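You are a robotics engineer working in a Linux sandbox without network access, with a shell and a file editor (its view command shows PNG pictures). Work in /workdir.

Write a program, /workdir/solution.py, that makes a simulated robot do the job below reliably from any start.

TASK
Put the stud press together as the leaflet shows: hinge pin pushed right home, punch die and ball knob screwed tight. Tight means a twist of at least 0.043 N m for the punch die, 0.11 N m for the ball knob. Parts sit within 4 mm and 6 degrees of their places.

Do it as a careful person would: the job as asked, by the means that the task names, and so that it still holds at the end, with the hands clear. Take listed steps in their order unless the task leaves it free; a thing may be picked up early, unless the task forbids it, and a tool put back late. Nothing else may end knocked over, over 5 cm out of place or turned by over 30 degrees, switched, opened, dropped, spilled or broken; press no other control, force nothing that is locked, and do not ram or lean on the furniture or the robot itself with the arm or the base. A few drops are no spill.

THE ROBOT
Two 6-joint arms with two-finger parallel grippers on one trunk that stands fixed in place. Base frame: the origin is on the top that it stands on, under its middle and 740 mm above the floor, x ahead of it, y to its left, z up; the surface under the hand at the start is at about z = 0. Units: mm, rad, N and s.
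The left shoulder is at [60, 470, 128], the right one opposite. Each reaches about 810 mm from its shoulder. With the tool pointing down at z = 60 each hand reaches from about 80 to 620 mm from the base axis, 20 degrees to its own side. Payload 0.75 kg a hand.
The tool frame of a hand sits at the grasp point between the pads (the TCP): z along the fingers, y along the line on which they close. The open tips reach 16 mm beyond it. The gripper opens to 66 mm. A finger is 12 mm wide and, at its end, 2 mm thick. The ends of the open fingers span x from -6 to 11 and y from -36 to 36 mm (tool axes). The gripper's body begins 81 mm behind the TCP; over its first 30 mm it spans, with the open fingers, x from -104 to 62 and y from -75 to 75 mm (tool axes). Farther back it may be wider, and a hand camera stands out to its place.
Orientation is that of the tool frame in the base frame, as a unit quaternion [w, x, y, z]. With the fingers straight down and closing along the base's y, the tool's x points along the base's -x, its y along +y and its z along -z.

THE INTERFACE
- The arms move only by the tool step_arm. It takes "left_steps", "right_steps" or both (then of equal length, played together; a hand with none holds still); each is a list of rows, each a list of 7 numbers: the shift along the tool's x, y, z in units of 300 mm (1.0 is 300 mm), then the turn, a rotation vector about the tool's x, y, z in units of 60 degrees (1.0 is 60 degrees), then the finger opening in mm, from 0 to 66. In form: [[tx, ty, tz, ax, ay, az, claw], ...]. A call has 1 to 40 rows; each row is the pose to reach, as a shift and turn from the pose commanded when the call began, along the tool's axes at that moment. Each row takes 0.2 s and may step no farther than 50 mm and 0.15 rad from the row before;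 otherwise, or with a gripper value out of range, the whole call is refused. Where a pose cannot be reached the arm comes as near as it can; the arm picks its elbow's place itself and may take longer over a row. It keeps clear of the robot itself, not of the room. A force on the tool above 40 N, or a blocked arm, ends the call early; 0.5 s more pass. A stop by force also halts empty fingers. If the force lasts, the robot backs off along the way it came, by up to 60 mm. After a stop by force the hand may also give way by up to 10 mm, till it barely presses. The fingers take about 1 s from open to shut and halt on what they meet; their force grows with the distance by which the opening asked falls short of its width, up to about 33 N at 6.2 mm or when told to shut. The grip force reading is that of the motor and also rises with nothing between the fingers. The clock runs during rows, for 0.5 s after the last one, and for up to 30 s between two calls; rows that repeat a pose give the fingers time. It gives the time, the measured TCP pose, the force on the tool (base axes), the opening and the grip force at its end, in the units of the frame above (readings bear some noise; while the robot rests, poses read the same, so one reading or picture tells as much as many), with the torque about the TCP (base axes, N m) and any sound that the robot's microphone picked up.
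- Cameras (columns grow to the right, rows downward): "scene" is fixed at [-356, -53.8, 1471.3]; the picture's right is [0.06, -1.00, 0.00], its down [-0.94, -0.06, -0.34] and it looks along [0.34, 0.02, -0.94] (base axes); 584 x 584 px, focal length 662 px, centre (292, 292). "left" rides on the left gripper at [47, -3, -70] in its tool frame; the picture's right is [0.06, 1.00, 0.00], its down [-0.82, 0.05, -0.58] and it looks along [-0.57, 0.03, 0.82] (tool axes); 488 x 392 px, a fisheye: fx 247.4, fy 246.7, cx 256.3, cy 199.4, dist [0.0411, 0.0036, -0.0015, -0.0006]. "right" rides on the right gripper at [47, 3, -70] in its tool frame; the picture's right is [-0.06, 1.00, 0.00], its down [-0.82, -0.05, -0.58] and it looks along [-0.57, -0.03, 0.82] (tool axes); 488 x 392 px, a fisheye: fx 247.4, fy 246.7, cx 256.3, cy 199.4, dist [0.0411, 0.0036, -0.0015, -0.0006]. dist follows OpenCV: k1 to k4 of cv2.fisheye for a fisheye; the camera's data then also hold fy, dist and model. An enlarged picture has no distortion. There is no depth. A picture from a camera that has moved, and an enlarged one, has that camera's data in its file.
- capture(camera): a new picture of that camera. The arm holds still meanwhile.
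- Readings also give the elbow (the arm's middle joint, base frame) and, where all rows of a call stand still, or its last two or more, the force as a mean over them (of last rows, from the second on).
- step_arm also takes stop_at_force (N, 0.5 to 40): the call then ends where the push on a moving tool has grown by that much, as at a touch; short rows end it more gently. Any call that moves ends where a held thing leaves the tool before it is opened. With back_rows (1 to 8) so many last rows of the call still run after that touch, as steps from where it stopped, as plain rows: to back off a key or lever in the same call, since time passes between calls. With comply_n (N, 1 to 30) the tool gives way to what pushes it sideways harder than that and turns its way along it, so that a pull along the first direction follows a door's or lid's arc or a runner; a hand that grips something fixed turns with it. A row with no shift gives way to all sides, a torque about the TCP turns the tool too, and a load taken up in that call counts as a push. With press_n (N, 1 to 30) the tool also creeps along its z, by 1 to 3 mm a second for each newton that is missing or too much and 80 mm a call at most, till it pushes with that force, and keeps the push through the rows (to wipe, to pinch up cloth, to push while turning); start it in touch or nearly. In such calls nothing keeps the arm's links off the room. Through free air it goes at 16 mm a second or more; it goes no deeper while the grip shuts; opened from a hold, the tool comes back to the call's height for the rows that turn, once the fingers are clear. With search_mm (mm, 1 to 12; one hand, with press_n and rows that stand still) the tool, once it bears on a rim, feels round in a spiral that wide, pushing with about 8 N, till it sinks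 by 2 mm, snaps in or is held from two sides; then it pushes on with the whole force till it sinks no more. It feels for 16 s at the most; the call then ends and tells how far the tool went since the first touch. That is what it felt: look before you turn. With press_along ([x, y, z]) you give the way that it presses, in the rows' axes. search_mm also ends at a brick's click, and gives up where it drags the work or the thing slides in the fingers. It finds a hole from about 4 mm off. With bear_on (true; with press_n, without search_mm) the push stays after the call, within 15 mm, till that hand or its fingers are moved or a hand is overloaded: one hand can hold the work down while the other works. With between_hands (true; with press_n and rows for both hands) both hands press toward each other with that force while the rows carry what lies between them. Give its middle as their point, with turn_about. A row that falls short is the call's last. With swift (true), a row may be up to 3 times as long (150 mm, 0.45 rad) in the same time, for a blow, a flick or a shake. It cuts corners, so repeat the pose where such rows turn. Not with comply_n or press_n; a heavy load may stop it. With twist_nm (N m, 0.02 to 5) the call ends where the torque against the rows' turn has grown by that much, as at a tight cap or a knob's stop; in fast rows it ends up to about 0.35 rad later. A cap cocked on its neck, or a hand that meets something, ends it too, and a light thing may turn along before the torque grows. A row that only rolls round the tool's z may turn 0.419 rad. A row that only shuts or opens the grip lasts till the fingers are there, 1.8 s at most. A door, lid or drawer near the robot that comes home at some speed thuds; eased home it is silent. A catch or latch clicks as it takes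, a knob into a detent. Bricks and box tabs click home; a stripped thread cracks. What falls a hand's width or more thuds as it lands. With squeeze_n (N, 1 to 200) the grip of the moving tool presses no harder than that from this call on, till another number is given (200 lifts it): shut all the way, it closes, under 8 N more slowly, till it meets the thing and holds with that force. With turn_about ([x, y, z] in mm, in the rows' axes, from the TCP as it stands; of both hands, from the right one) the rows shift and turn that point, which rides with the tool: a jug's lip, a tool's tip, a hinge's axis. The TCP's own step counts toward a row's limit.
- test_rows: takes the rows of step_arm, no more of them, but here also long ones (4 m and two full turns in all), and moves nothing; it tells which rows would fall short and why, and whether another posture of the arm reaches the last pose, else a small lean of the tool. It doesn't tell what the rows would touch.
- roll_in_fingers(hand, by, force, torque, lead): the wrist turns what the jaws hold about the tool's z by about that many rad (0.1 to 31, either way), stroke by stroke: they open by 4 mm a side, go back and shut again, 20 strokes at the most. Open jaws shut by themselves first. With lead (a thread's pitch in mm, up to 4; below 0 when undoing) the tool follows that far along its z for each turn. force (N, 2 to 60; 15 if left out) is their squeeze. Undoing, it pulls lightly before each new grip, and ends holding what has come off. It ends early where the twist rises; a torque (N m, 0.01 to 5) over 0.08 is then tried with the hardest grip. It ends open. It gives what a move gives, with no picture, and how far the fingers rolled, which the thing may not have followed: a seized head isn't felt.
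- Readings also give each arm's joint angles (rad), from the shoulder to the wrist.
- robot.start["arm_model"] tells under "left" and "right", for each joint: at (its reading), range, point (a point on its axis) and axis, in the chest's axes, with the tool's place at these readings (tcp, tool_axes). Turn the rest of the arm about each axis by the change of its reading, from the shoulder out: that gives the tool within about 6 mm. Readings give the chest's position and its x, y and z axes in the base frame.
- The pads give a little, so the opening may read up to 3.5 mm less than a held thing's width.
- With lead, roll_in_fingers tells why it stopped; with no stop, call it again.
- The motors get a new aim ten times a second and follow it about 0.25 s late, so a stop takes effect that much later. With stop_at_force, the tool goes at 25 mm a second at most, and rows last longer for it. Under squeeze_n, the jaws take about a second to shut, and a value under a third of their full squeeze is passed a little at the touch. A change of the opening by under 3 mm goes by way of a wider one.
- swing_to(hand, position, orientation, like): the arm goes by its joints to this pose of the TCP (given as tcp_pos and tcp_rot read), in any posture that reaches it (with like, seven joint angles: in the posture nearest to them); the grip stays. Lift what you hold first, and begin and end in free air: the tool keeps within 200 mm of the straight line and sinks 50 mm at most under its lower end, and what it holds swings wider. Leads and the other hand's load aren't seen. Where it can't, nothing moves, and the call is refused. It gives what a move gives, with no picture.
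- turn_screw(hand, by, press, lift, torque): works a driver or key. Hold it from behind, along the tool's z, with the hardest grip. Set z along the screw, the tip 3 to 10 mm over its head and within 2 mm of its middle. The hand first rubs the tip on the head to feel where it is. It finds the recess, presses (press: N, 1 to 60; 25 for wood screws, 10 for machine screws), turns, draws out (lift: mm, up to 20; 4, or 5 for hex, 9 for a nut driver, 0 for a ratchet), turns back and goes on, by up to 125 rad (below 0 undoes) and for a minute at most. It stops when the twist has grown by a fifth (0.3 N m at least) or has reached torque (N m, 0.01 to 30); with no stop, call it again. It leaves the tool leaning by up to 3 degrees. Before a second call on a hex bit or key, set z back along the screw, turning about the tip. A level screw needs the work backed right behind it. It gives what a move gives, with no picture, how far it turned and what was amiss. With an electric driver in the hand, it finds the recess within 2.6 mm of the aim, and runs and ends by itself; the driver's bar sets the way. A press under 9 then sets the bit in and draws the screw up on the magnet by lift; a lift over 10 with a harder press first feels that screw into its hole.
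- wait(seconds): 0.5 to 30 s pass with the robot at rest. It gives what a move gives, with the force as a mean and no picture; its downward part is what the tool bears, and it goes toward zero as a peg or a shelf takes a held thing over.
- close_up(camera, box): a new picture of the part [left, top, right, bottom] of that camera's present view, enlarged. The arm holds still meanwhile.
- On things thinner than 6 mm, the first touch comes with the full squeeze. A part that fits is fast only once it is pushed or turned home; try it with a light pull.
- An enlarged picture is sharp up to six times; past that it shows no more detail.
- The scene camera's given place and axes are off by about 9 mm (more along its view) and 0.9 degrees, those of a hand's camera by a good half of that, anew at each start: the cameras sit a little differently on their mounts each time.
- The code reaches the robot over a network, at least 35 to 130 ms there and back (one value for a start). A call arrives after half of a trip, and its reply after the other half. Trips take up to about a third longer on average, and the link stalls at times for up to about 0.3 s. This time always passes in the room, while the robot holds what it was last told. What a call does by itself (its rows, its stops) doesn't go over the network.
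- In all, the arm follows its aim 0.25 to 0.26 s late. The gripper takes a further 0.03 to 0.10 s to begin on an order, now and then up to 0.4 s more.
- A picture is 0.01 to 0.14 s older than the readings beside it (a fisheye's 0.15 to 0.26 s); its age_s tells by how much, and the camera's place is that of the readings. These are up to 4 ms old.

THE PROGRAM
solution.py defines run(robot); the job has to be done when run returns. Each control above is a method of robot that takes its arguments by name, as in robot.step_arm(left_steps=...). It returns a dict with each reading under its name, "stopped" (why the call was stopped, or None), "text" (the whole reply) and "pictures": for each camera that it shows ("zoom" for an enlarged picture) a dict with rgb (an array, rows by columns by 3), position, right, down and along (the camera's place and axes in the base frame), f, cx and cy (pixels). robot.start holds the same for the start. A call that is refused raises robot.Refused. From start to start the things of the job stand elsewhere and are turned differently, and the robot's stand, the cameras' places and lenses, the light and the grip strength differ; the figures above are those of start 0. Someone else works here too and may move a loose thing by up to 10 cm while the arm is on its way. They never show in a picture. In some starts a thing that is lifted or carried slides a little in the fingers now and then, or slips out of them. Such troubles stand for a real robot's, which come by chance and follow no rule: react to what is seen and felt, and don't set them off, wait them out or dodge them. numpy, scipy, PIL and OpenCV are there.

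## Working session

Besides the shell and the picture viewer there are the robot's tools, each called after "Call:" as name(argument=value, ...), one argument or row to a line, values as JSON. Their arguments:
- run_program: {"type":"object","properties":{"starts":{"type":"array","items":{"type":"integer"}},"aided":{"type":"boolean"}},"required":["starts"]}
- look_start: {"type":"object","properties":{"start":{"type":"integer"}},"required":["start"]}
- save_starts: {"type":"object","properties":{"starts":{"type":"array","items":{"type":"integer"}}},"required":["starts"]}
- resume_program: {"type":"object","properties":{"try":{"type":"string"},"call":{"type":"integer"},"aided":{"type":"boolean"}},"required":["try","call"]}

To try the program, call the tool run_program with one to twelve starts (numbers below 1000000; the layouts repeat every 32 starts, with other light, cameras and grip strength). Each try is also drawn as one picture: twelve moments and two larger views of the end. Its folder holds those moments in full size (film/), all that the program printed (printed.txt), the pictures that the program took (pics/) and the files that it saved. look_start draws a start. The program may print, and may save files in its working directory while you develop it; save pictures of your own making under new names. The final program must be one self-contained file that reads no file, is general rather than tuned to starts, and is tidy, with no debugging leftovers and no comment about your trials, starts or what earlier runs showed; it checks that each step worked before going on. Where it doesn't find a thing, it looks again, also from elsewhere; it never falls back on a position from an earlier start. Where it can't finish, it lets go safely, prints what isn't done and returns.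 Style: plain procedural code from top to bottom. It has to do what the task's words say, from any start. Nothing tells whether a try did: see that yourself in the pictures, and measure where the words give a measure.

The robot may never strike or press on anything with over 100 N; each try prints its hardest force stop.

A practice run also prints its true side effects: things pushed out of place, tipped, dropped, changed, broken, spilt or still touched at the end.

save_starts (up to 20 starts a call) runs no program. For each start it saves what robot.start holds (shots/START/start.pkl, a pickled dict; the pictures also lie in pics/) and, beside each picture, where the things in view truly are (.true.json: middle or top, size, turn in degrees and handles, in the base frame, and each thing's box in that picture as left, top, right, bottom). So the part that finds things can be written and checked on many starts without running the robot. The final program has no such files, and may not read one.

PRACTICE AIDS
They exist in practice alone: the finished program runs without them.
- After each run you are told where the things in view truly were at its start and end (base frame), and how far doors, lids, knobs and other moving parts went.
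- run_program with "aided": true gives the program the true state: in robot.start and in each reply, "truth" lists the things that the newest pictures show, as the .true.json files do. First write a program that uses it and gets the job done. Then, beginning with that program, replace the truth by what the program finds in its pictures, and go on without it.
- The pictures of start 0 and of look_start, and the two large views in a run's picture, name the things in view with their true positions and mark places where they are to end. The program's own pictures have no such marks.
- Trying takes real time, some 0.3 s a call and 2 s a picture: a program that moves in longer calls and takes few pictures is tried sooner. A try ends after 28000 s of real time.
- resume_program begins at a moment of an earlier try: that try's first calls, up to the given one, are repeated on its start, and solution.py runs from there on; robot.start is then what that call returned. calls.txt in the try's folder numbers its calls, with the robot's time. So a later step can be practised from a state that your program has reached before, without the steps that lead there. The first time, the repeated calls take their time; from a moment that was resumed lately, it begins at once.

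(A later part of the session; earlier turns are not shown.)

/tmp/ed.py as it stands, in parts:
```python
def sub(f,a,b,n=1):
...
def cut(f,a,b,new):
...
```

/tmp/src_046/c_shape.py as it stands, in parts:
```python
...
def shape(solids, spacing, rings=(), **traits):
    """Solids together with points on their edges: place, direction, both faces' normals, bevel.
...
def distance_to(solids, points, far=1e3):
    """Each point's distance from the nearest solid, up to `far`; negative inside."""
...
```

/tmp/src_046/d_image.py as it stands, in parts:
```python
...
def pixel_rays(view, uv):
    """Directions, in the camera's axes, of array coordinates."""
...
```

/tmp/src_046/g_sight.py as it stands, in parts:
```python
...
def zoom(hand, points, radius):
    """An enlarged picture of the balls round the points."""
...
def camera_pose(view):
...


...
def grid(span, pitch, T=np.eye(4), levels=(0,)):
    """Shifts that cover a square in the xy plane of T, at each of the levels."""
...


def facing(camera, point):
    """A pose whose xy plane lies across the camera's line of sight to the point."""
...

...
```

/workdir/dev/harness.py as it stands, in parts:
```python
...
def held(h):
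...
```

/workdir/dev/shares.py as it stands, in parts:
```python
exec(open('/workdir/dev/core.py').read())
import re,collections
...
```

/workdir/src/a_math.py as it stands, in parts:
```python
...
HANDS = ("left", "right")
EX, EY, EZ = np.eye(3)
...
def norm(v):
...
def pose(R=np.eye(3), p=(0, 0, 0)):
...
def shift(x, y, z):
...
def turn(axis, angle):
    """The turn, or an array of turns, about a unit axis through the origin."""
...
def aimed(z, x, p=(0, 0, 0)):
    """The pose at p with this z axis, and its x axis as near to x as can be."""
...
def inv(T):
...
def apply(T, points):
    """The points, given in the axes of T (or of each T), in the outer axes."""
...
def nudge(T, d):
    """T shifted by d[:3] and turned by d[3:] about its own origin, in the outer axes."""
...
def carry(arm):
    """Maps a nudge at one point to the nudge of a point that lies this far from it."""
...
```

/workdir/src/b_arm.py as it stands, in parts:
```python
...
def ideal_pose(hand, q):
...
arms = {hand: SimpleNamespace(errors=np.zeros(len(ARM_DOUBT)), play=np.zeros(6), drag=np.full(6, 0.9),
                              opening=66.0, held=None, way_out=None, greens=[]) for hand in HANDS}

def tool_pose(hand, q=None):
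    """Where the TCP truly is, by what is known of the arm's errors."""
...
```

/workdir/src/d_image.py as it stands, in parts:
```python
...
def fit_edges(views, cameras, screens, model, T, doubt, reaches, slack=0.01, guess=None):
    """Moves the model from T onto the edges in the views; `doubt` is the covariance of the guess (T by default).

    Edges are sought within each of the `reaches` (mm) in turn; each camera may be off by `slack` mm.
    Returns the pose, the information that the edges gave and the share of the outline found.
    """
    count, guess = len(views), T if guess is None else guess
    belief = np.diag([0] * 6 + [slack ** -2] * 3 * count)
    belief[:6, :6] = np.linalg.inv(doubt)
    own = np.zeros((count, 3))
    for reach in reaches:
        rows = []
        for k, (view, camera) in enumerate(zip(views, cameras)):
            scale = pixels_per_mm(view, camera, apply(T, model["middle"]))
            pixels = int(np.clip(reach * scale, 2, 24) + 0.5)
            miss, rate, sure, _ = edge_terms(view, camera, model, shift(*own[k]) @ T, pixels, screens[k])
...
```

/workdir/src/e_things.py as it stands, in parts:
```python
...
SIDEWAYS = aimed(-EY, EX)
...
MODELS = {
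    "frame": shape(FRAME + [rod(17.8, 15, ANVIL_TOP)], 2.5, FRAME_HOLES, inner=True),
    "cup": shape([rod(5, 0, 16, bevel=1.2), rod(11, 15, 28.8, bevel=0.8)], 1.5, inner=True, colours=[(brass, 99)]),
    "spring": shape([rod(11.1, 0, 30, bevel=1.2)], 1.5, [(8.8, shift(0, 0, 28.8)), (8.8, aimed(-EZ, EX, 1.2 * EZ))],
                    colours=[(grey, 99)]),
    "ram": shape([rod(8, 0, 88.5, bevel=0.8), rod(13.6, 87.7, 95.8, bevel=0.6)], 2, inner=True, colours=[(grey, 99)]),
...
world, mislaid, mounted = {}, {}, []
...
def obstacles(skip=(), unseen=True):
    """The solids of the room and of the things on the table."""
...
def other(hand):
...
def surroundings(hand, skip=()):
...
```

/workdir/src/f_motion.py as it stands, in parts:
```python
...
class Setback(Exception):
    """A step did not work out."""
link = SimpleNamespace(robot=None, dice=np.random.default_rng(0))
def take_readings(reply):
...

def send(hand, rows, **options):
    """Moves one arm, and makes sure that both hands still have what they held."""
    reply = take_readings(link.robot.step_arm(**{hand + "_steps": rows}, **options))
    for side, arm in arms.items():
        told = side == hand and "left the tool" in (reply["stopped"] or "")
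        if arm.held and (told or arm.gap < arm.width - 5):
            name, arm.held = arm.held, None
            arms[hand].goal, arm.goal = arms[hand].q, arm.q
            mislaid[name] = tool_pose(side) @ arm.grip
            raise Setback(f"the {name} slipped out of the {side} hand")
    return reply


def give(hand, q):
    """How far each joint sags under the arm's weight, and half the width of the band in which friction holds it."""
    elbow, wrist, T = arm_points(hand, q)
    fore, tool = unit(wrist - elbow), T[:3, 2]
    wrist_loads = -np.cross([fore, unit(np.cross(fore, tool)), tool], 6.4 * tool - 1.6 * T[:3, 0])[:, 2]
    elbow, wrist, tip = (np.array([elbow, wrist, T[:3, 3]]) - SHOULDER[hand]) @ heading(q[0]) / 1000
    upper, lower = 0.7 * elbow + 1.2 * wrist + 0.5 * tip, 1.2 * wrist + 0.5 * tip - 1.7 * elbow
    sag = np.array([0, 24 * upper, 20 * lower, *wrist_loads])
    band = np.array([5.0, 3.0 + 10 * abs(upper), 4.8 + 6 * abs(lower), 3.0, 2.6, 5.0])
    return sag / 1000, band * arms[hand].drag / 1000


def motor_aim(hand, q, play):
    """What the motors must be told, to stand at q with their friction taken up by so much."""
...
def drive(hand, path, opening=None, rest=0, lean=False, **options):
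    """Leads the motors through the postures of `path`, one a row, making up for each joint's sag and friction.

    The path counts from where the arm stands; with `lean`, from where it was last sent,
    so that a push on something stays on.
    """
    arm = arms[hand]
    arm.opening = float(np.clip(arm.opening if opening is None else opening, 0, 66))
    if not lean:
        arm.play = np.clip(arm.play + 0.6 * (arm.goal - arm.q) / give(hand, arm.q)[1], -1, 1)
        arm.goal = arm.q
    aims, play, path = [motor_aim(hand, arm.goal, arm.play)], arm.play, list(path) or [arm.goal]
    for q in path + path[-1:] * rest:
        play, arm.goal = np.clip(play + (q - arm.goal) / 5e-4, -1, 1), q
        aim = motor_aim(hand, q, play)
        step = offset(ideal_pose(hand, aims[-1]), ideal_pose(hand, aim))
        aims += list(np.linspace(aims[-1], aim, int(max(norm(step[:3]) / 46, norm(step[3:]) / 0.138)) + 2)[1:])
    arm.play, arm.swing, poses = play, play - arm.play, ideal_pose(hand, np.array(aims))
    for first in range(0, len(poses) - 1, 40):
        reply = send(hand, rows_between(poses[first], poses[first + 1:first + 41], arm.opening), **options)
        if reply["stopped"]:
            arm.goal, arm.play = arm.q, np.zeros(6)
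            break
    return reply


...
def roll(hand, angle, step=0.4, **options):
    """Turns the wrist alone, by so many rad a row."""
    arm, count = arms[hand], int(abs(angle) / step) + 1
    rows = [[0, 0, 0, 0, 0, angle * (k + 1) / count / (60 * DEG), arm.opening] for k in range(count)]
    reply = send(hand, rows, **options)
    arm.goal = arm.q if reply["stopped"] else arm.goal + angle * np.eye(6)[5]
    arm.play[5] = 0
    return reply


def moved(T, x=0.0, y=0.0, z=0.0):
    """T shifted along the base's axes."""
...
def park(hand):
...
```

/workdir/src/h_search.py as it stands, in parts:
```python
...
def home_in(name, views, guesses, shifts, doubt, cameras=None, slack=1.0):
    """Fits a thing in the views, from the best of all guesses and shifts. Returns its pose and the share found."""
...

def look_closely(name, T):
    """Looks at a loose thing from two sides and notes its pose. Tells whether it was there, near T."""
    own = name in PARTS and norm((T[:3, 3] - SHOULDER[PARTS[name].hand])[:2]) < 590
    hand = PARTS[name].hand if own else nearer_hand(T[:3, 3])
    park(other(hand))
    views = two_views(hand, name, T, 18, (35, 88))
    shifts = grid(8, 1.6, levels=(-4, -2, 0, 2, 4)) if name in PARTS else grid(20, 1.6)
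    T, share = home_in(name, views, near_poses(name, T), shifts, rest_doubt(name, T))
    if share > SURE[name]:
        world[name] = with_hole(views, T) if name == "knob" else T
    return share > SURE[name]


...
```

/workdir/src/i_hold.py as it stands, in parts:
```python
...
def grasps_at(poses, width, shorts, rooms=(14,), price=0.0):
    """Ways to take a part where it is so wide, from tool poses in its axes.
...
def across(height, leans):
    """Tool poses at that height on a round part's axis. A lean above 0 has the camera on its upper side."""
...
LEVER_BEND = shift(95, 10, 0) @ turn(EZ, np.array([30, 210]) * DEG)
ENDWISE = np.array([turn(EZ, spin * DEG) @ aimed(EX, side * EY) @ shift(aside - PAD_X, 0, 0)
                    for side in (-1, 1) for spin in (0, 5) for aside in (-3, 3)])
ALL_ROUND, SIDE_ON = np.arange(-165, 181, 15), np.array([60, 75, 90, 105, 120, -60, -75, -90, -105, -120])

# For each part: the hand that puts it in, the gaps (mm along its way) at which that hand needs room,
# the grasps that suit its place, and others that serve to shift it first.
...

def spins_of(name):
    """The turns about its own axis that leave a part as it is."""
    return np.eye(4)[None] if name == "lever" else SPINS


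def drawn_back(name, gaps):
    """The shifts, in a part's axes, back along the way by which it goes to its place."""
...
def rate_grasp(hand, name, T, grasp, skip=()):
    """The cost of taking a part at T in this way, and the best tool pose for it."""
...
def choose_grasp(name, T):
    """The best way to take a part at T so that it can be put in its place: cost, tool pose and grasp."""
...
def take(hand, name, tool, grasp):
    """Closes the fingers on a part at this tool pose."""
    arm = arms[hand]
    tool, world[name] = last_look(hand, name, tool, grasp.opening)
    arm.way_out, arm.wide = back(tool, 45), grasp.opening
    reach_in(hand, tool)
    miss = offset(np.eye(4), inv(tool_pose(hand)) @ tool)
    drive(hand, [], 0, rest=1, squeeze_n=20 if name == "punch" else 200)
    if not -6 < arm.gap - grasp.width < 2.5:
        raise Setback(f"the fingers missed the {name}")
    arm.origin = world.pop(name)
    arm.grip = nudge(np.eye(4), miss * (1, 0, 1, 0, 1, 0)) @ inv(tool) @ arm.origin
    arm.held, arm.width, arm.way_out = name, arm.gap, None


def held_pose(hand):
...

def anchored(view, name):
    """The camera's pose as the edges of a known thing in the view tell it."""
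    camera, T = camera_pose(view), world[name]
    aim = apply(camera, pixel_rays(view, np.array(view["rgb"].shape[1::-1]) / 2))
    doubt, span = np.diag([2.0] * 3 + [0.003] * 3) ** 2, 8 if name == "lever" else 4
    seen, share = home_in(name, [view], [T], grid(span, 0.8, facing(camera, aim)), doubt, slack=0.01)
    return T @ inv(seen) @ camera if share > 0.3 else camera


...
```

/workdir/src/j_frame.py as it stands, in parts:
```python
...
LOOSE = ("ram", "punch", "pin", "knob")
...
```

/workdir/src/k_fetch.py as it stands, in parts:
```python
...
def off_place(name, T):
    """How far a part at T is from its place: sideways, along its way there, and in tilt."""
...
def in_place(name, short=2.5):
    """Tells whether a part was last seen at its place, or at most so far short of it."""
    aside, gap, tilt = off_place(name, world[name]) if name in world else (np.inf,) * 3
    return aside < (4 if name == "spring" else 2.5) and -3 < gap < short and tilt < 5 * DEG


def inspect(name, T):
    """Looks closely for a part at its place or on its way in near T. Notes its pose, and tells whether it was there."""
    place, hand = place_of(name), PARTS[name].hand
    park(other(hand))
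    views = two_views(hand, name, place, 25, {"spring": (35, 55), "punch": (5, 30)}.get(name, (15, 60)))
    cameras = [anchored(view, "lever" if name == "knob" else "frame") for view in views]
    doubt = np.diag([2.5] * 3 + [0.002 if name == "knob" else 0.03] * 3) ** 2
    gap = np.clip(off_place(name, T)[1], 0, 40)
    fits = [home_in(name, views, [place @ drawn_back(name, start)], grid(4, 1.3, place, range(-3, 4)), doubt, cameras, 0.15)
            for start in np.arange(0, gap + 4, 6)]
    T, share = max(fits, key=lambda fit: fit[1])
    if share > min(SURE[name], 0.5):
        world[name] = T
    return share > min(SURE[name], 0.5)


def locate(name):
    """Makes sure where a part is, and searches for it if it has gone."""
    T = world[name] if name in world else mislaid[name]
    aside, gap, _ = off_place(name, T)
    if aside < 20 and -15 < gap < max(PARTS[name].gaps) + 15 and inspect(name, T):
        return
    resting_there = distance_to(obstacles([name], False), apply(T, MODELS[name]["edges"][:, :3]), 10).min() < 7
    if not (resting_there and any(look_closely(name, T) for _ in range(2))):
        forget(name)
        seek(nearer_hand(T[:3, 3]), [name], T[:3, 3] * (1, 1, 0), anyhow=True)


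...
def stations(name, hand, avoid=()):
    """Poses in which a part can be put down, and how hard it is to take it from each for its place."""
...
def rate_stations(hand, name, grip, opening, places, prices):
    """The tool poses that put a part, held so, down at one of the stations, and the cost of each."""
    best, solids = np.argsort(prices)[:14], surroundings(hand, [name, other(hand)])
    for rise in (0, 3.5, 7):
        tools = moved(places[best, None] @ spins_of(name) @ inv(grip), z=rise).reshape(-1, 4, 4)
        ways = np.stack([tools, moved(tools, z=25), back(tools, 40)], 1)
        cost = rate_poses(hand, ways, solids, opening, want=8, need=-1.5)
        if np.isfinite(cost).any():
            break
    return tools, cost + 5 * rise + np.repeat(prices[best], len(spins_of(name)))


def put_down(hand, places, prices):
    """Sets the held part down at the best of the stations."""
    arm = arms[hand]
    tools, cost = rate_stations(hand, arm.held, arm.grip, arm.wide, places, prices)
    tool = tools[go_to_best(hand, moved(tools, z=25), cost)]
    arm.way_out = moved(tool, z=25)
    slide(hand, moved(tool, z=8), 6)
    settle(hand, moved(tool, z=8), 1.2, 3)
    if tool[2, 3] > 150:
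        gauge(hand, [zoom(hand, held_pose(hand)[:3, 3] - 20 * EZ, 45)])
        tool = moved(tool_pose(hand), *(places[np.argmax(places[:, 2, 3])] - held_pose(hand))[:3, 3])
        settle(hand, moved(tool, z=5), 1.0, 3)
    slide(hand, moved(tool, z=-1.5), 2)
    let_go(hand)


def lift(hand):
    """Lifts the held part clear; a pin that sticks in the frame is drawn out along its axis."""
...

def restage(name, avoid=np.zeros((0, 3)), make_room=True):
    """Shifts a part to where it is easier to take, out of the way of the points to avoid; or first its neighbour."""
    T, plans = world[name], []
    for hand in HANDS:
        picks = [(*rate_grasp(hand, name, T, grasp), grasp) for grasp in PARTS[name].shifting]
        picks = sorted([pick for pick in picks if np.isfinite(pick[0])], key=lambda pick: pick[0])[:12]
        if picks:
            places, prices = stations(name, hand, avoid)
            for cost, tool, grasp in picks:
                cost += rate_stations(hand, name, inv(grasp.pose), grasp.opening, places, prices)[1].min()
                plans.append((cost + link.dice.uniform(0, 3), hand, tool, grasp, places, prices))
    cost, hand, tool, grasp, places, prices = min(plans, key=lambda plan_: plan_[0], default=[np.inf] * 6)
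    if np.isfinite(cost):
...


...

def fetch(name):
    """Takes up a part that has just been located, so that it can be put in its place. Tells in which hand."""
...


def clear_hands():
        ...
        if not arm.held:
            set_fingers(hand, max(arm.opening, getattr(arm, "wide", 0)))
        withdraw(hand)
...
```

```bash
cd /workdir && cat src/g_sight.py src/j_frame.py
```

```text
# ---------------------------------------------------------------- looking, and learning the arms' errors

CAMERA = shift(47, 0, -70) @ turn(EY, -35 * DEG) @ turn(EZ, np.pi / 2)
ARM_NOISE = np.diag([0.25] * 3 + [0.0012] * 3) ** 2
survey = SimpleNamespace(sightings=[], stands=[], doubt=np.diag(np.tile(ARM_DOUBT, 2) ** 2))


def as_view(hand, picture):
    """A picture with the posture in which it was taken."""
    arm = arms[hand]
    told = pose(np.stack([picture["right"], picture["down"], picture["along"]], 1), picture["position"])
    lens = {key: picture[key] for key in ("f", "fy", "cx", "cy", "dist", "model") if key in picture}
    if not hasattr(arm, "mount"):
        arm.mount = inv(ideal_pose(hand, arm.q)) @ pose(rotation(rotvec(told)), told[:3, 3])
        arm.lens, arm.size = lens, np.array(picture["rgb"].shape[1::-1])
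    return dict(rgb=balanced(picture["rgb"], arm.greens), lens=lens, hand=hand, q=arm.q, gap=arm.gap)


def snap(hand):
    return as_view(hand, link.robot.capture(camera=hand)["pictures"][hand])


def zoom(hand, points, radius):
    """An enlarged picture of the balls round the points."""
    arm = arms[hand]
    X = apply(inv(tool_pose(hand) @ mount_pose(hand)), np.atleast_2d(points))
    uv, reach = project(dict(lens=arm.lens), X), arm.lens["f"] * radius / norm(X)[:, None]
    low, high = (uv - reach).min(0), (uv + reach).max(0)
    half = np.clip(max(high - low) / 2, 42, 190)
    middle = np.clip((low + high) / 2, half, arm.size - half)
    box = np.round([*middle - half, *middle + half]).tolist()
    return as_view(hand, link.robot.close_up(camera=hand, box=box)["pictures"]["zoom"])


def mount_pose(hand):
    return nudge(arms[hand].mount, arms[hand].errors[-6:])


def camera_pose(view):
    return tool_pose(view["hand"], view["q"]) @ mount_pose(view["hand"])


def camera_rates(view, point):
    """The camera's pose, and how each of the arm's errors moves a point that it sees."""
    T, rates = chain_pose(view["hand"], view["q"], arms[view["hand"]].errors)
    camera = T @ mount_pose(view["hand"])
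    from_camera = carry(point - camera[:3, 3])
    rates = np.hstack([carry(point - T[:3, 3]) @ rates, from_camera @ np.kron(np.eye(2), T[:3, :3])])
    both = np.zeros((6, len(survey.doubt)))
    first = HANDS.index(view["hand"]) * len(ARM_DOUBT)
    both[:, first:first + len(ARM_DOUBT)] = rates
    return camera, both, from_camera @ ARM_NOISE @ from_camera.T


def stand_rates(index):
    """How x, y and yaw of one of the frame's stands move it."""
    rates = np.zeros((6, len(survey.doubt)))
    rates[[0, 1, 5], 2 * len(ARM_DOUBT) + 3 * index + np.arange(3)] = 1
    return rates


def new_stand(T, mm, rad):
    """Notes that the frame now stands near T."""
    survey.stands.append(np.array([T[0, 3], T[1, 3], azimuth(T[:3, 0])]))
    survey.doubt = np.pad(survey.doubt, (0, 3))
    survey.doubt[-3:, -3:] = np.diag([mm, mm, rad]) ** 2
    note_frame(standing(T[0, 3], T[1, 3], 0, azimuth(T[:3, 0])))


def adjust():
    """Finds the errors of both arms and the frame's stands that explain all sightings best."""
    belief = 1 / np.append(np.tile(ARM_DOUBT, 2), [100, 100, 1] * len(survey.stands)) ** 2
    for _ in range(4):
        A = np.diag(belief)
        b = -belief * np.pad(np.append(*(arms[hand].errors for hand in HANDS)), (0, 3 * len(survey.stands)))
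        for seen in survey.sightings:
            x, y, yaw = survey.stands[seen["stand"]]
            T = standing(x, y, 0, yaw)
            camera, rates, noise = camera_rates(seen, T[:3, 3])
            rates = stand_rates(seen["stand"]) - rates
            miss = offset(T, camera @ seen["pose"])
            weight = np.linalg.solve(np.eye(6) + seen["gained"] @ noise, seen["gained"])
            weight = weight / (1 + seen.get("misfit", 0) / 30)
            A, b = A + rates.T @ weight @ rates, b + rates.T @ weight @ miss
            seen["terms"] = rates, miss, weight
        survey.doubt = np.linalg.inv(A)
        step = survey.doubt @ b
        for seen in survey.sightings:
            rates, miss, weight = seen.pop("terms")
            seen["misfit"] = (miss - rates @ step) @ weight @ (miss - rates @ step)
        for hand, part in zip(HANDS, step[:2 * len(ARM_DOUBT)].reshape(2, -1)):
            arms[hand].errors = arms[hand].errors + part
        survey.stands = list(survey.stands + step[2 * len(ARM_DOUBT):].reshape(-1, 3))
    x, y, yaw = survey.stands[-1]
    note_frame(standing(x, y, 0, yaw))


def screens(view, skip=()):
    """What may hide a thing in the view: the fingers, what they hold, the other arm and the known things."""
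    arm, solids = arms[view["hand"]], finger_solids(view["gap"])
    if arm.held and arm.held not in skip:
        solids += placed(MODELS[arm.held]["solids"], arm.grip)
    solids = placed(solids, tool_pose(view["hand"], view["q"])) + ROOM[2:]
    for name, T in world.items():
        if name not in skip:
            solids += placed(MODELS[name]["solids"], T)
    return solids + arm_solids(other(view["hand"]), skip)


def outline_score(view, camera, tinted, model, T, shifts, reach):
    """For T moved by each shift: how much more of the tint lies just inside its outline than outside."""
    points, _, out = contour(model, apply(inv(T), camera[:3, 3]))
    every = len(points) // 100 + 1
    points, out = apply(T, points[::every]), out[::every] @ T[:3, :3].T
    sides = points + shifts[:, None] + np.reshape([-reach, reach], (2, 1, 1, 1)) * out
    uv = project(view, apply(inv(camera), sides.reshape(-1, 3)).reshape(sides.shape))
    inside, outside = sample(tinted, uv)
    return np.mean((inside - outside) * in_picture(view, uv[1]), -1)


def grid(span, pitch, T=np.eye(4), levels=(0,)):
    """Shifts that cover a square in the xy plane of T, at each of the levels."""
    steps = np.arange(-(span // pitch), span // pitch + 1) * pitch
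    return np.stack(np.meshgrid(steps, steps, levels), -1).reshape(-1, 3) @ T[:3, :3].T


def facing(camera, point):
    """A pose whose xy plane lies across the camera's line of sight to the point."""
    return aimed(point - camera[:3, 3], (0.3, 0.5, 0.7))


def outline_search(view, model, guesses, span):
    """Each guess shifted over the table to where its outline suits the model's tint best; the best first."""
    camera, tinted = camera_pose(view), cv2.GaussianBlur(model["tint"](view["rgb"]), (0, 0), 2.0)
    found = []
    for T in guesses:
        for shifts, reach in ((grid(span, 10), 6.3), (grid(16, 4), 4.3)):
            scores = outline_score(view, camera, tinted, model, T, shifts, reach)
            T = moved(T, *shifts[scores.argmax()])
        found.append((scores.max(), T))
    return [T for _, T in sorted(found, key=lambda item: -item[0])]


def fit_frame(view, T):
    """Fits the frame's outline in the view, starting from T. Returns a sighting."""
    camera, rates, noise = camera_rates(view, T[:3, 3])
    rates = stand_rates(len(survey.stands) - 1) - rates
    doubt = 2 * (rates @ survey.doubt @ rates.T + noise)
    middle = apply(T, (-40, 0, 100))
    spread = np.sqrt(np.trace((carry(middle - T[:3, 3]) @ doubt @ carry(middle - T[:3, 3]).T)[:3, :3]))
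    if spread > 4:
        shifts = grid(min(2 * spread, 45), 3, facing(camera, middle))
        tinted = cv2.GaussianBlur(blue(view["rgb"]), (0, 0), 1.5)
        T = moved(T, *shifts[outline_score(view, camera, tinted, FRAME_OUTLINE, T, shifts, 4).argmax()])
    reaches = [reach for reach in (11, 8, 6, 6, 4) if reach < 2 * spread + 3] + [3, 2.5, 1.5]
    T, gained, share = fit_edges([view], [camera], [screens(view, ["frame"])], FRAME_OUTLINE, T, doubt, reaches)
    miss = offset(world["frame"], T)
    surprise = miss @ gained @ np.linalg.solve(np.eye(6) + doubt @ gained, miss)
    return dict(hand=view["hand"], q=view["q"], pose=inv(camera) @ T, gained=gained, share=share,
                stand=len(survey.stands) - 1, good=share > 0.6 and surprise < 25)


def sight_frame(view):
    """Learns from the frame's outline in the view. Tells whether it was where it should be."""
    seen = fit_frame(view, world["frame"])
    if seen["good"]:
        survey.sightings.append(seen)
        adjust()
    return seen["good"]


def search_frame(view, guesses, span):
    """Looks for the frame round the guesses and, if it is there, takes that as its stand."""
    new_stand(guesses[0], 20, 0.12)
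    fits = []
    for T in outline_search(view, FRAME_OUTLINE, guesses, span)[:6]:
        world["frame"] = T
        fits.append((fit_frame(view, T), T))
    seen, T = max(fits, key=lambda fit: fit[0]["share"] * fit[0]["good"])
    survey.stands[-1][:] = T[0, 3], T[1, 3], azimuth(T[:3, 0])
    if seen["good"] and seen["share"] > 0.7:
        survey.sightings.append(seen)
        adjust()
        return True
    del world["frame"]
    return False


def viewpoints(hand, target, distances, elevations, count=300, above=6.0):
    """Random tool poses whose camera shows the target so many degrees above its axis, and what each costs."""
    dice = link.dice
    rise = dice.uniform(*elevations, count) * DEG
    away = heading(dice.uniform(-np.pi, np.pi, count)) * np.cos(rise)[:, None] + np.outer(np.sin(rise), EZ)
    away[:, :2] += 0.3 * unit(SHOULDER[hand] - target)[..., :2] * np.cos(rise)[:, None]
    eyes = target + unit(away) * dice.uniform(*distances, (count, 1))
    poses = aimed(target - eyes, dice.normal(size=(count, 3)), eyes) @ turn(EX, -above * DEG) @ inv(CAMERA)
    cost = rate_poses(hand, poses[:, None], surroundings(hand), load=load_of(hand), want=30, need=20)
    cost += 1.5 * np.abs(rough_joints(hand, poses) - arms[hand].q).max(1)
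    return poses[np.isfinite(cost)], cost[np.isfinite(cost)]


def study_frame(hand, count):
    """Looks at the frame from the sides that tell most about the arm's errors. Tells how often it fitted."""
    fitted = 0
    for _ in range(count):
        middle = apply(world["frame"], (-40, 0, 100))
        poses, cost = viewpoints(hand, middle, (230, 300), (10, 65))
        for i, T in enumerate(poses):
            _, rates, noise = camera_rates(dict(hand=hand, q=rough_joints(hand, T)), middle)
            rates = stand_rates(len(survey.stands) - 1) - rates
            cost[i] -= 2.5 * np.linalg.slogdet(rates @ survey.doubt @ rates.T + 2 * noise)[1]
        go_to_best(hand, poses, cost, rest=2)
        fitted += sight_frame(snap(hand))
    return fitted


def find_frame(hand):
    """Looks at the middle of the table, from one side after another, until the frame is found."""
    world.pop("frame", None)
    guesses = standing(200, 0, 0, np.arange(0, 360, 10) * DEG) @ inv(FRAME_MIDDLE)
    for _ in range(6):
        go_to_best(hand, *viewpoints(hand, np.array([200, 0, 90]), (330, 380), (30, 50)), rest=2)
        if search_frame(snap(hand), guesses, 140):
            return
    raise Setback("the frame was not found")


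def find_leaflet():
    """Finds the leaflet's stand, so that the arms can keep clear of it."""
    model, guesses = MODELS["leaflet"], standing(350, 0, 0, np.arange(-20, 21, 4) * DEG)
    doubt = np.diag([10, 10, 1, 0.005, 0.005, 0.05]) ** 2
    for hand in HANDS * 3:
        poses, cost = viewpoints(hand, np.array([400, 0, 120]), (400, 480), (30, 60), 600, 12)
        go_to_best(hand, poses, cost + 0.05 * np.abs((poses @ CAMERA)[:, :2, 3] - (80, 0)).sum(1), rest=2)
        view = snap(hand)
        park(hand)
        fits = [fit_edges([view], [camera_pose(view)], [screens(view)], model, T, doubt, (12, 8, 6, 4, 3), 1.5)
                for T in outline_search(view, model, guesses, 170)[:3]]
        T, _, share = max(fits, key=lambda fit: fit[2])
        if share > 0.6:
            world["leaflet"] = T
            return
    raise Setback("the leaflet was not found")


# ---------------------------------------------------------------- setting the frame to rights

# The frame is too heavy to lift. It is slid to where both hands reach all of it, and turned about its pivot.
WORK_YAW, WORK_SPOT = -50 * DEG, np.array([180.0, 15.0, 0.0])
PIVOT = shift(-48, 0, 0)
SPANNER_PLAY = 51 * DEG
LOOSE = ("ram", "punch", "pin", "knob")


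def footprint(yaws):
    """Points on the rim of the frame's foot, from its pivot, at each of the yaws."""
    rim = FRAME_OUTLINE["edges"][:, :3]
    return apply(turn(EZ, yaws) @ inv(PIVOT), rim[rim[:, 2] < 5][::3] * (1, 1, 0) + 6 * EZ).reshape(-1, 3)


def plan_frame():
    """Where the frame's pivot should go, by what angle to turn it there, and the loose parts in the way."""
    here, yaw = (world["frame"] @ PIVOT)[:3, 3], azimuth(world["frame"][:3, 0])
    loose = [name for name in LOOSE if name in world]
    fixed = obstacles(["frame", "table", *loose])
    short, plans = wrap(WORK_YAW - yaw), []
    for angle in (short, short - 2 * np.pi * np.sign(short)):
        swept = footprint(yaw + np.linspace(0, angle, int(abs(angle) / 0.15) + 2))
        for spot_ in [here, *(WORK_SPOT + grid(50, 10))]:
            way = [footprint(yaw) + here + (spot_ - here) * share for share in (0.3, 0.6)]
            points = np.vstack([swept + spot_] + way)
            cost = 60 * ramp(distance_to(fixed, swept + spot_, 25).min(), 22, -8) ** 2 + 1.5 * abs(angle)
            cost += 8 * (norm(spot_ - WORK_SPOT) / 40) ** 2 + 0.05 * norm(spot_ - here) + 9 * (norm(spot_ - here) > 0)
            blocking = [name for name in loose
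                        if distance_to(placed(MODELS[name]["solids"], world[name]), points, 20).min() < 16]
            plans.append((cost + 12 * len(blocking), spot_, angle, blocking, points))
    return min(plans, key=lambda plan_: plan_[0])[1:]


def refind_frame(hand, guess):
    """Finds the frame again near the guess, after it has moved."""
    guesses = guess @ PIVOT @ turn(EZ, np.arange(-32, 33, 8) * DEG) @ inv(PIVOT)
    for _ in range(3):
        world["frame"] = guess
        go_to_best(hand, *viewpoints(hand, apply(guess, (-40, 0, 100)), (260, 320), (25, 55)), rest=2)
        del world["frame"]
        if search_frame(snap(hand), guesses, 40):
            return
    find_frame(hand)


def turn_frame(angle):
    """Turns the frame on the spot, with the open fingers as a spanner across its arm."""
    pivot = world["frame"] @ PIVOT
    hand = nearer_hand(pivot[:3, 3])
    roll = angle + np.sign(angle) * SPANNER_PLAY
    tools = pivot @ shift(0, 0, 147) @ turn(EZ, np.array([0, np.pi])) @ turn(EX, np.pi)
    ends = rough_joints(hand, tools)[:, 5, None] - [0, roll]
    tool = tools[go_to_best(hand, back(tools, 45), np.abs(ends).max(1), opening=66)]
    settle(hand, back(tool, 45), 2, 3)
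    slide(hand, tool, 10)
    for part in np.linspace(0, roll, int(abs(roll) / 0.9) + 2)[1:]:
        sunk = tool[2, 3] + tool_pose(hand, arms[hand].goal)[2, 3] - tool_pose(hand)[2, 3]
        slide(hand, moved(tool, z=max(sunk - tool[2, 3], -10)) @ turn(EZ, -part), 15, lean=True)
    slide(hand, tool_pose(hand) @ turn(EZ, np.sign(angle) * (SPANNER_PLAY - 0.05)), 15)
    guess = standing(*tool_pose(hand)[:2, 3], 0, azimuth(pivot[:3, 0]) + angle) @ inv(PIVOT)
    slide(hand, back(tool_pose(hand), 45), 10)
    refind_frame(hand, guess)
    park(hand)


def drag_frame(way):
    """Slides the frame by its anvil, low enough not to tip it."""
    tools = (world["frame"] @ SPINS[:, None] @ back(across(27, [-45, -55]), 9)).reshape(-1, 4, 4)
    costs = {}
    for hand in HANDS:
        costs[hand] = rate_poses(hand, approach(tools), surroundings(hand), 56, want=8, need=0.5)
        costs[hand] += rate_poses(hand, approach(moved(tools, *way)), surroundings(hand, ["frame"]), 56, need=3)
        costs[hand] += 0.2 * np.abs(tools[:, :3, 1] @ way)
    hand = min(HANDS, key=lambda side: costs[side].min())
    tool = tools[go_to_best(hand, back(tools, 45), costs[hand], opening=56)]
    arms[hand].wide, arms[hand].way_out = 56, back(tool, 45)
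    settle(hand, back(tool, 45), 2.5, 2)
    reach_in(hand, tool)
    drive(hand, [], 0, rest=1, squeeze_n=200)
    start, force = tool_pose(hand), 10.0
    for _ in range(12):
        here = tool_pose(hand)
        left = way - (here - start)[:3, 3] * (1, 1, 0)
        if norm(left) < 6 or force > 30 or arms[hand].gap < 30:
            break
        ahead = moved(start, *way - left + unit(left) * min(norm(left) - 3, 10))
        aim = pushing(hand, ahead, force * unit(left) + 4 * EZ, here[:3, 3])
        if drive(hand, np.linspace(arms[hand].goal, aim, 7)[1:], lean=True)["stopped"]:
            break
        force += 2.5 * (norm((tool_pose(hand) - here)[:3, 3]) < 5)
    gone = (tool_pose(hand) - start)[:3, 3] * (1, 1, 0)
    guess = moved(world["frame"] @ turn(EZ, 0.0075 * gone @ world["frame"][:3, 1]), *gone)
    let_go(hand)
    refind_frame(hand, guess)
    park(hand)


def can_take(name, frame):
    """Tells whether a loose part could be taken, if the frame stood so and the other parts were gone."""
    stand, world["frame"] = world["frame"], frame
    ways = [(hand, grasp) for grasp in PARTS[name].shifting for hand in HANDS]
    possible = any(rate_grasp(hand, name, world[name], grasp, LOOSE)[0] < 45 for hand, grasp in ways)
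    world["frame"] = stand
    return possible


def set_frame():
    """Brings the frame to its working stand, after shifting the loose parts that it would hit or hem in."""
    passed = np.zeros((0, 3))
    for _ in range(10):
        spot_, angle, blocking, swept = plan_frame()
        way = spot_ - (world["frame"] @ PIVOT)[:3, 3]
        if norm(way) < 14 and abs(angle) < 7 * DEG:
            break
        stand = standing(*spot_, azimuth(world["frame"][:3, 0]) + angle) @ inv(PIVOT)
        blocking += [name for name in LOOSE if name in world and not can_take(name, stand) and can_take(name, world["frame"])]
        if blocking:
            locate(blocking[0])
            restage(blocking[0], swept)
            park_both()
            continue
        passed = np.vstack([passed, swept])
        if norm(way) > 14:
            drag_frame(way)
        else:
            turn_frame(np.clip(angle, -1.8, 1.8))
    for hand in HANDS[::-1]:
        study_frame(hand, 1)
        park(hand)
    for name in ("die tray", "lever tray"):
        if distance_to(placed(MODELS[name]["solids"], world[name]), passed, 20).min(initial=20) < 14:
            look_closely(name, world[name])
```

```bash
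cd /workdir && cp -r src src_047 && grep -h "twist_nm" runs/047_start*/log.txt | sed 's/^[^>]*>//' | cut -c1-200 | sort | uniq -c | sort -rn | head; sed -n 1,60p src/c_shape.py; ls runs | tail -20
```

```text
      3  step_arm {'twist_nm': 0.06} stopped in row 4 (right hand): the torque grew by the amount asked; the commanded pose is now the measured one []
      3  step_arm {'twist_nm': 0.06} stopped in row 3 (right hand): the torque grew by the amount asked; the commanded pose is now the measured one []
      2  step_arm {'twist_nm': 0.15} stopped in row 3 (right hand): the torque grew by the amount asked; the commanded pose is now the measured one []
      2  step_arm {'twist_nm': 0.06} stopped in row 5 (right hand): the torque grew by the amount asked; the commanded pose is now the measured one []
      1  step_arm {'twist_nm': 0.15} stopped in row 31 (right hand): the torque grew by the amount asked; the commanded pose is now the measured one []
      1  step_arm {'twist_nm': 0.15} stopped in row 24 (right hand): the torque grew by the amount asked; the commanded pose is now the measured one []
      1  step_arm {'twist_nm': 0.15} stopped in row 12 (right hand): the torque grew by the amount asked; the commanded pose is now the measured one []
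      1  step_arm {'twist_nm': 0.06} stopped in row 9 (right hand): the torque grew by the amount asked; the commanded pose is now the measured one []
      1  step_arm {'twist_nm': 0.06} stopped in row 7 (left hand): the held thing left the tool; the commanded pose is now the measured one []
      1  step_arm {'twist_nm': 0.06} stopped in row 34 (right hand): the torque grew by the amount asked; the commanded pose is now the measured one []


# ---------------------------------------------------------------- shapes

def arc(x, y, radius, start=0.0, end=360.0, step=10.0):
    angles = np.linspace(start, end, max(2, int(round(abs(end - start) / step)) + 1)) * DEG
    points = np.stack([x + radius * np.cos(angles), y + radius * np.sin(angles)], 1)
    return points[:-1] if end - start == 360 else points


def prism(outline, low, high, T=np.eye(4), bevel=0.0):
    """An outline in the xy plane of T, drawn out along its z; `bevel` rounds its edges."""
    corners = np.vstack(outline).astype(float)
    ahead = np.roll(corners, -1, 0)
    if np.sum(corners[:, 0] * ahead[:, 1] - corners[:, 1] * ahead[:, 0]) < 0:
        corners = corners[::-1]
    along = unit(np.roll(corners, -1, 0) - corners)
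    out = np.stack([along[:, 1], -along[:, 0]], 1)
    before = np.roll(out, 1, 0)
    corners = corners - bevel * (out + before) / (1 + np.sum(out * before, 1))[:, None]
    box = np.array([[*corners.min(0) - bevel, low], [*corners.max(0) + bevel, high]])
    return dict(corners=corners, out=out, low=low + bevel, high=high - bevel, T=T, bevel=bevel, box=box)


def rod(radius, low, high, T=np.eye(4), bevel=0.0):
    return dict(prism([arc(0, 0, radius * 1.0013)], low, high, T, bevel), radius=radius - bevel)


def block(low, high, T=np.eye(4), bevel=0.0):
    outline = [(low[0], low[1]), (high[0], low[1]), (high[0], high[1]), (low[0], high[1])]
    return dict(prism(outline, low[2], high[2], T, bevel), square=True)


def shape(solids, spacing, rings=(), **traits):
    """Solids together with points on their edges: place, direction, both faces' normals, bevel.

    `rings` are circles on its faces, such as the mouths of holes: a radius and a pose each.
    """
    rows = []
    for solid in solids:
        a, out = solid["corners"], np.pad(solid["out"], ((0, 0), (0, 1)))
        low, high, edges = solid["low"], solid["high"], []
        for i in range(len(a)):
            b = a[(i + 1) % len(a)]
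            edges.append(([*a[i], low], [*b, low], out[i], -EZ))
            edges.append(([*a[i], high], [*b, high], out[i], EZ))
            if np.cross(out[i - 1], out[i])[2] > 0:
                edges.append(([*a[i], low], [*a[i], high], out[i - 1], out[i]))
        R = solid["T"][:3, :3]
        for start, end, one, other in edges:
            start, end = apply(solid["T"], [start, end])
            count = max(1, int(round(norm(end - start) / spacing)))
            rows += [[*(start + (end - start) * (k + 0.5) / count), *unit(end - start),
                      *R @ one, *R @ other, solid["bevel"]] for k in range(count)]
    marks = []
    for radius, T in rings:
        spokes = T @ turn(EZ, np.linspace(0, 2 * np.pi, int(7 * radius / spacing) + 8, endpoint=False))
        marks += [[*apply(S, radius * EX), *S[:3, 1], *S[:3, 2], *-S[:3, 0]] for S in spokes]
    edges = np.array(rows)
    low, high = edges[:, :3].min(0) - edges[0, 12], edges[:, :3].max(0) + edges[0, 12]
044_start12
045_start12
046_start0
046_start12
046_start14
046_start3
046_start5
046_start8
047_start1
047_start10
047_start11
047_start12
047_start13
047_start15
047_start2
047_start4
047_start6
047_start7
047_start8
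047_start9
```

```bash
cd /workdir && cat > /tmp/e1.py <<'EOF'
import sys; sys.path.insert(0,'/workdir/dev')
from ed import *
# ---- motion
sub('src/b_arm.py','opening=66.0, held=None, way_out=None, greens=[])','opening=66.0, wide=0, halted=False, held=None, way_out=None, greens=[])')
cut('src/f_motion.py','def send(','def give(','''def send(hand, rows, **options):
    """Moves one arm, and makes sure that both hands still have what they held."""
    reply, mover = take_readings(link.robot.step_arm(**{hand + "_steps": rows}, **options)), arms[hand]
    if reply["stopped"]:
        # A stop sets the motors' aim to where they stand, so the arm's sag is no longer made up for.
        mover.goal, mover.play, mover.halted = mover.q + give(hand, mover.q)[0], np.zeros(6), True
    for side, arm in arms.items():
        told = side == hand and "left the tool" in (reply["stopped"] or "")
        if arm.held and (told or arm.gap < arm.width - 5):
            name, arm.held = arm.held, None
            mover.goal = mover.goal if reply["stopped"] else mover.q
            mislaid[name] = tool_pose(side) @ arm.grip
            raise Setback(f"the {name} slipped out of the {side} hand")
    return reply


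''')
sub('src/f_motion.py','''    if not lean:
        arm.play = np.clip(arm.play + 0.6 * (arm.goal - arm.q) / give(hand, arm.q)[1], -1, 1)
        arm.goal = arm.q
    aims, play, path = [motor_aim(hand, arm.goal, arm.play)], arm.play, list(path) or [arm.goal]
''','''    if not (lean or arm.halted):
        arm.play = np.clip(arm.play + 0.6 * (arm.goal - arm.q) / give(hand, arm.q)[1], -1, 1)
        arm.goal = arm.q
    aims, play, path = [motor_aim(hand, arm.goal, arm.play)], arm.play, list(path) or [arm.goal if lean else arm.q]
''')
sub('src/f_motion.py','''    arm.play, arm.swing, poses = play, play - arm.play, ideal_pose(hand, np.array(aims))
''','''    arm.play, arm.swing, arm.halted, poses = play, play - arm.play, False, ideal_pose(hand, np.array(aims))
''')
sub('src/f_motion.py','''        if reply["stopped"]:
            arm.goal, arm.play = arm.q, np.zeros(6)
            break
''','''        if reply["stopped"]:
            break
''')
sub('src/f_motion.py','arm, count = arms[hand], int(abs(angle) / step) + 1','arm, count = arms[hand], min(int(abs(angle) / step) + 1, 40)')
sub('src/f_motion.py','''    arm.goal = arm.q if reply["stopped"] else arm.goal + angle * np.eye(6)[5]
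    arm.play[5] = 0
''','''    if not reply["stopped"]:
        arm.goal, arm.play[5] = arm.goal + angle * np.eye(6)[5], 0
''')
# ---- fitting
sub('src/d_image.py','each camera may be off by `slack` mm.','each camera may be off by its `slack` (mm).')
sub('src/d_image.py','belief = np.diag([0] * 6 + [slack ** -2] * 3 * count)','belief = np.diag(np.append(np.zeros(6), np.repeat(np.ones(count) / slack, 3) ** 2))')
cut('src/i_hold.py','def anchored(','','''def anchored(views, name):
    """The cameras' poses as the edges of a known thing in the views tell them, and how far off each may be."""
    T, doubt, cameras, slacks = world[name], np.diag([2.0] * 3 + [0.003] * 3) ** 2, [], []
    span, limit = (8, 12) if name == "lever" else (4, 3.8)
    for view in views:
        camera = camera_pose(view)
        aim = apply(camera, pixel_rays(view, np.array(view["rgb"].shape[1::-1]) / 2))
        seen, share = home_in(name, [view], [T], grid(span, 0.8, facing(camera, aim)), doubt, slack=0.01)
        sure = share > 0.5 and norm((seen - T)[:3, 3]) < limit
        cameras.append(T @ inv(seen) @ camera if sure else camera)
        slacks.append(0.15 if sure else 1.5)
    return cameras, slacks


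def anchor_for(name):
    """The thing against which a part is measured."""
    return "lever" if name == "knob" else "frame"


def gauge(hand, views, swivel=None):
    """Measures in the views where the held part is, against the thing that it goes on. Returns the anchored cameras.

    One view leaves much in doubt, so it is always weighed against the last grip that was known for sure.
    """
    arm, tool = arms[hand], tool_pose(hand)
    anchors, swivel = anchored(views, anchor_for(arm.held)), swivel or PARTS[arm.held].swivel
    axes = carry(tool[:3, :3] @ (arm.sure_grip[:3, 3] - 6 * EZ)) @ np.kron(np.eye(2), tool[:3, :3])
    doubt = axes @ np.diag([2.2, 1.3, 1.7, 0.002, swivel, 0.004]) ** 2 @ axes.T
    pivot, fits = tool @ shift(0, 0, 8), []
    for span, steps in ((4, (0, -1, 1)), (14, (0, -1, 1, -2, 2, -3.2, 3.2, -5, 5))):
        turns = turn(EY, 0.7 * swivel * np.array(steps if swivel > 0.01 else [0]))
        guesses = pivot @ turns @ inv(pivot) @ tool @ arm.sure_grip
        shifts = grid(span, 1.3, tool @ SIDEWAYS, (-3.9, -2.6, -1.3, 0, 1.3, 2.6, 3.9) if arm.held == "knob" else (-1.3, 0, 1.3))
        fits.append(home_in(arm.held, views, guesses, shifts, doubt * (span / 4) ** 2, *anchors))
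        if fits[0][1] > 0.75:
            break
    T, share = fits[-1] if fits[-1][1] > fits[0][1] + 0.1 else fits[0]
    if share < 0.35:
        raise Setback(f"the {arm.held} cannot be made out in the fingers")
    arm.grip = inv(tool) @ T
    arm.sure_grip = arm.grip if len(views) > 1 else arm.sure_grip
    return anchors
''')
cut('src/i_hold.py','# For each part: the hand','def spins_of','''# For each part: the hand that puts it in and its squeeze (N), how far it may swivel between the pads,
# the gaps (mm along its way) at which that hand needs room, the grasps that suit its place,
# and others that serve to shift it first.
PARTS = {
    "cup": SimpleNamespace(
        hand="left", squeeze=200, swivel=0.03, gaps=(0, 22),
        fitting=grasps_at(across(25.3, [-50, -55]), 22, (11,)),
        shifting=grasps_at(across(22, ALL_ROUND), 22, (8, 10))),
    "spring": SimpleNamespace(
        hand="left", squeeze=200, swivel=0.012, gaps=(0, 15),
        fitting=grasps_at(across(23, [-30, -45, 30, 45]), 22, (9,))
        + grasps_at(across(19, [-60, -75, 60, 75]), 22, (8,), price=4),
        shifting=grasps_at(across(15, ALL_ROUND), 22, (7, 9))),
    "ram": SimpleNamespace(
        hand="left", squeeze=200, swivel=0.1, gaps=(0, 45, 95),
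        fitting=grasps_at(across(91.7, [-30, -45, 30, 45]), 27, (9,), (17,))
        + grasps_at(across(91.7, [-60, 60]), 27, (8,), (17,), 4),
        shifting=grasps_at(across(91.7, [0, -30, 30, -45, 45, -60, 60]), 27, (8,))
        + grasps_at(across(58, SIDE_ON), 16, (7, 9)) + grasps_at(across(14, [135, -135]), 16, (8,), price=8)),
    "punch": SimpleNamespace(
        hand="left", squeeze=20, swivel=0.03, gaps=(0, 14),
        fitting=grasps_at(across(18, [100, 105, 110]), 15, (9, 10.5, 12)),
        shifting=grasps_at(across(16, ALL_ROUND), 15, (10, 11.5), (14, 9))),
    "lever": SimpleNamespace(
        hand="right", squeeze=200, swivel=0.1, gaps=(0, 28),
        fitting=grasps_at(LEVER_BEND @ turn(EX, np.pi), 20, (5, 8, 12), (16,)),
        shifting=grasps_at([*LEVER_BEND, *LEVER_BEND @ turn(EX, np.pi)], 20, (5, 8, 12), (16,))),
    "pin": SimpleNamespace(
        hand="left", squeeze=200, swivel=0.1, gaps=(8, 45),
        fitting=grasps_at(across(48, [75, 82, 90, 97, 105, 112]), 15.7, (6, 8, 9.5, 11), (13, 8)),
        shifting=grasps_at(across(47, SIDE_ON), 15.7, (7, 9.5, 11), (13, 8))
        + grasps_at([*across(12, SIDE_ON), *across(25, SIDE_ON)], 7.8, (10, 12), price=12)
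        + grasps_at(moved(ENDWISE, z=47.4), 17.6, (19,), (12,), 18)),
    "knob": SimpleNamespace(
        hand="right", squeeze=24, swivel=0.002, gaps=(0, 30),
        fitting=grasps_at(across(0, [0]), 32, (3,), (18, 11)),
        shifting=grasps_at(across(0, ALL_ROUND), 32, (3,), (18,))),
}


''')
sub('src/i_hold.py','squeeze_n=20 if name == "punch" else 200)','squeeze_n=PARTS[name].squeeze)')
sub('src/i_hold.py','    arm.grip = nudge(np.eye(4), miss','    arm.grip = arm.sure_grip = nudge(np.eye(4), miss')
# ---- looking
sub('src/h_search.py','''def look_closely(name, T):
    """Looks at a loose thing from two sides and notes its pose. Tells whether it was there, near T."""
''','''def set_straight(name, T):
    """The pose T, or the upright one where a round part nearly stands on end."""
    if name not in ("cup", "spring", "ram", "punch") or abs(T[2, 2]) < 0.9:
        return T
    middle = MODELS[name]["middle"]
    return aimed(np.sign(T[2, 2]) * EZ, T[:3, 0], apply(T, middle)) @ shift(*-middle)


def look_closely(name, T):
    """Looks at a loose thing from two sides and notes its pose. Tells whether it was there, near T."""
    T = set_straight(name, T)
''')
# ---- fetching
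sub('src/k_fetch.py','return aside < (4 if name == "spring" else 2.5) and','return aside < {"spring": 4, "pin": 4, "knob": 7}.get(name, 2.5) and')
cut('src/k_fetch.py','''    cameras = [anchored(view, "lever" if''','''    T, share = max(fits''','''    anchors, gap = anchored(views, anchor_for(name)), np.clip(off_place(name, T)[1], 0, 40)
    span, gap, tilt = (8, max(gap, 9), 0.002) if name == "knob" else (4, gap, 0.03)
    doubt, shifts = np.diag([2.5] * 3 + [tilt] * 3) ** 2, grid(span, 1.3, place, range(-3, 4))
    fits = [home_in(name, views, [place @ drawn_back(name, start)], shifts, doubt, *anchors)
            for start in np.arange(0, gap + 4, 6)]
''')
sub('src/k_fetch.py','''    resting_there = distance_to(obstacles([name], False), apply(T, MODELS[name]["edges"][:, :3]), 10).min() < 7
''','''    edges = MODELS[name]["edges"]
    resting_there = np.min(distance_to(obstacles([name], False), apply(T, edges[:, :3]), 30) - edges[:, 12]) < 7
''')
cut('src/k_fetch.py','''    best, solids = np.argsort(prices)[:14]''','''        ways = np.stack([tools, moved(tools, z=25)''','''    solids = surroundings(hand, [name, other(hand)])
    for count, rise in ((14, 0), (14, 3.5), (14, 7), (60, 3.5)):
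        best = np.argsort(prices)[:count]
        tools = moved(places[best, None] @ spins_of(name) @ inv(grip), z=rise).reshape(-1, 4, 4)
''')
sub('src/k_fetch.py','gauge(hand, [zoom(hand, held_pose(hand)[:3, 3] - 20 * EZ, 45)])','gauge(hand, [zoom(hand, held_pose(hand)[:3, 3] - 20 * EZ, 45)], 0.005)')
cut('src/k_fetch.py','def restage(','def fetch(','''def restage(name, avoid=()):
    """Shifts a part to where it is easier to take, out of the way of the points to avoid. Tells whether it could."""
    T, plans = world[name], []
    for hand in HANDS:
        picks = [(*rate_grasp(hand, name, T, grasp), grasp) for grasp in PARTS[name].shifting]
        picks = sorted([pick for pick in picks if np.isfinite(pick[0])], key=lambda pick: pick[0])[:12]
        if picks:
            places, prices = stations(name, hand, avoid)
            for cost, tool, grasp in picks:
                cost += rate_stations(hand, name, inv(grasp.pose), grasp.opening, places, prices)[1].min()
                plans.append((cost + link.dice.uniform(0, 3), hand, tool, grasp, places, prices))
    cost, hand, tool, grasp, places, prices = min(plans, key=lambda plan_: plan_[0], default=[np.inf] * 6)
    if np.isfinite(cost):
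        park(other(hand))
        take(hand, name, tool, grasp)
        lift(hand)
        put_down(hand, places, prices)
        locate(name)
    return np.isfinite(cost)


def make_room(name, avoid=np.zeros((0, 3))):
    """Shifts the nearest loose neighbour of a part that the fingers cannot get at."""
    T = world[name]
    for apart, neighbour in sorted((norm((world[near] - T)[:2, 3]), near) for near in LOOSE
                                   if near in world and near not in mounted + [name]):
        if apart < 160:
            locate(neighbour)
            if restage(neighbour, np.vstack([avoid, T[:3, 3] * (1, 1, 0) + grid(90, 6)])):
                return
    raise Setback(f"there is no way to take the {name}")


def stage(name):
    """Sees to it that a part, just located, lies where it can be taken for its place. Returns tool pose and grasp."""
    for limit in (42, 55, np.inf, np.inf):
        cost, tool, grasp = choose_grasp(name, world[name])
        if cost < limit:
            return tool, grasp
        if not restage(name):
            if np.isfinite(cost):
                return tool, grasp
            make_room(name)
    raise Setback(f"the {name} could not be laid ready")


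''')
sub('src/k_fetch.py','max(arm.opening, getattr(arm, "wide", 0))','max(arm.opening, arm.wide)')
sub('src/j_frame.py','''            restage(blocking[0], swept)
''','''            if not restage(blocking[0], swept):
                make_room(blocking[0], swept)
''')
EOF
python3 /tmp/e1.py && echo ok
```

```text
ok
```

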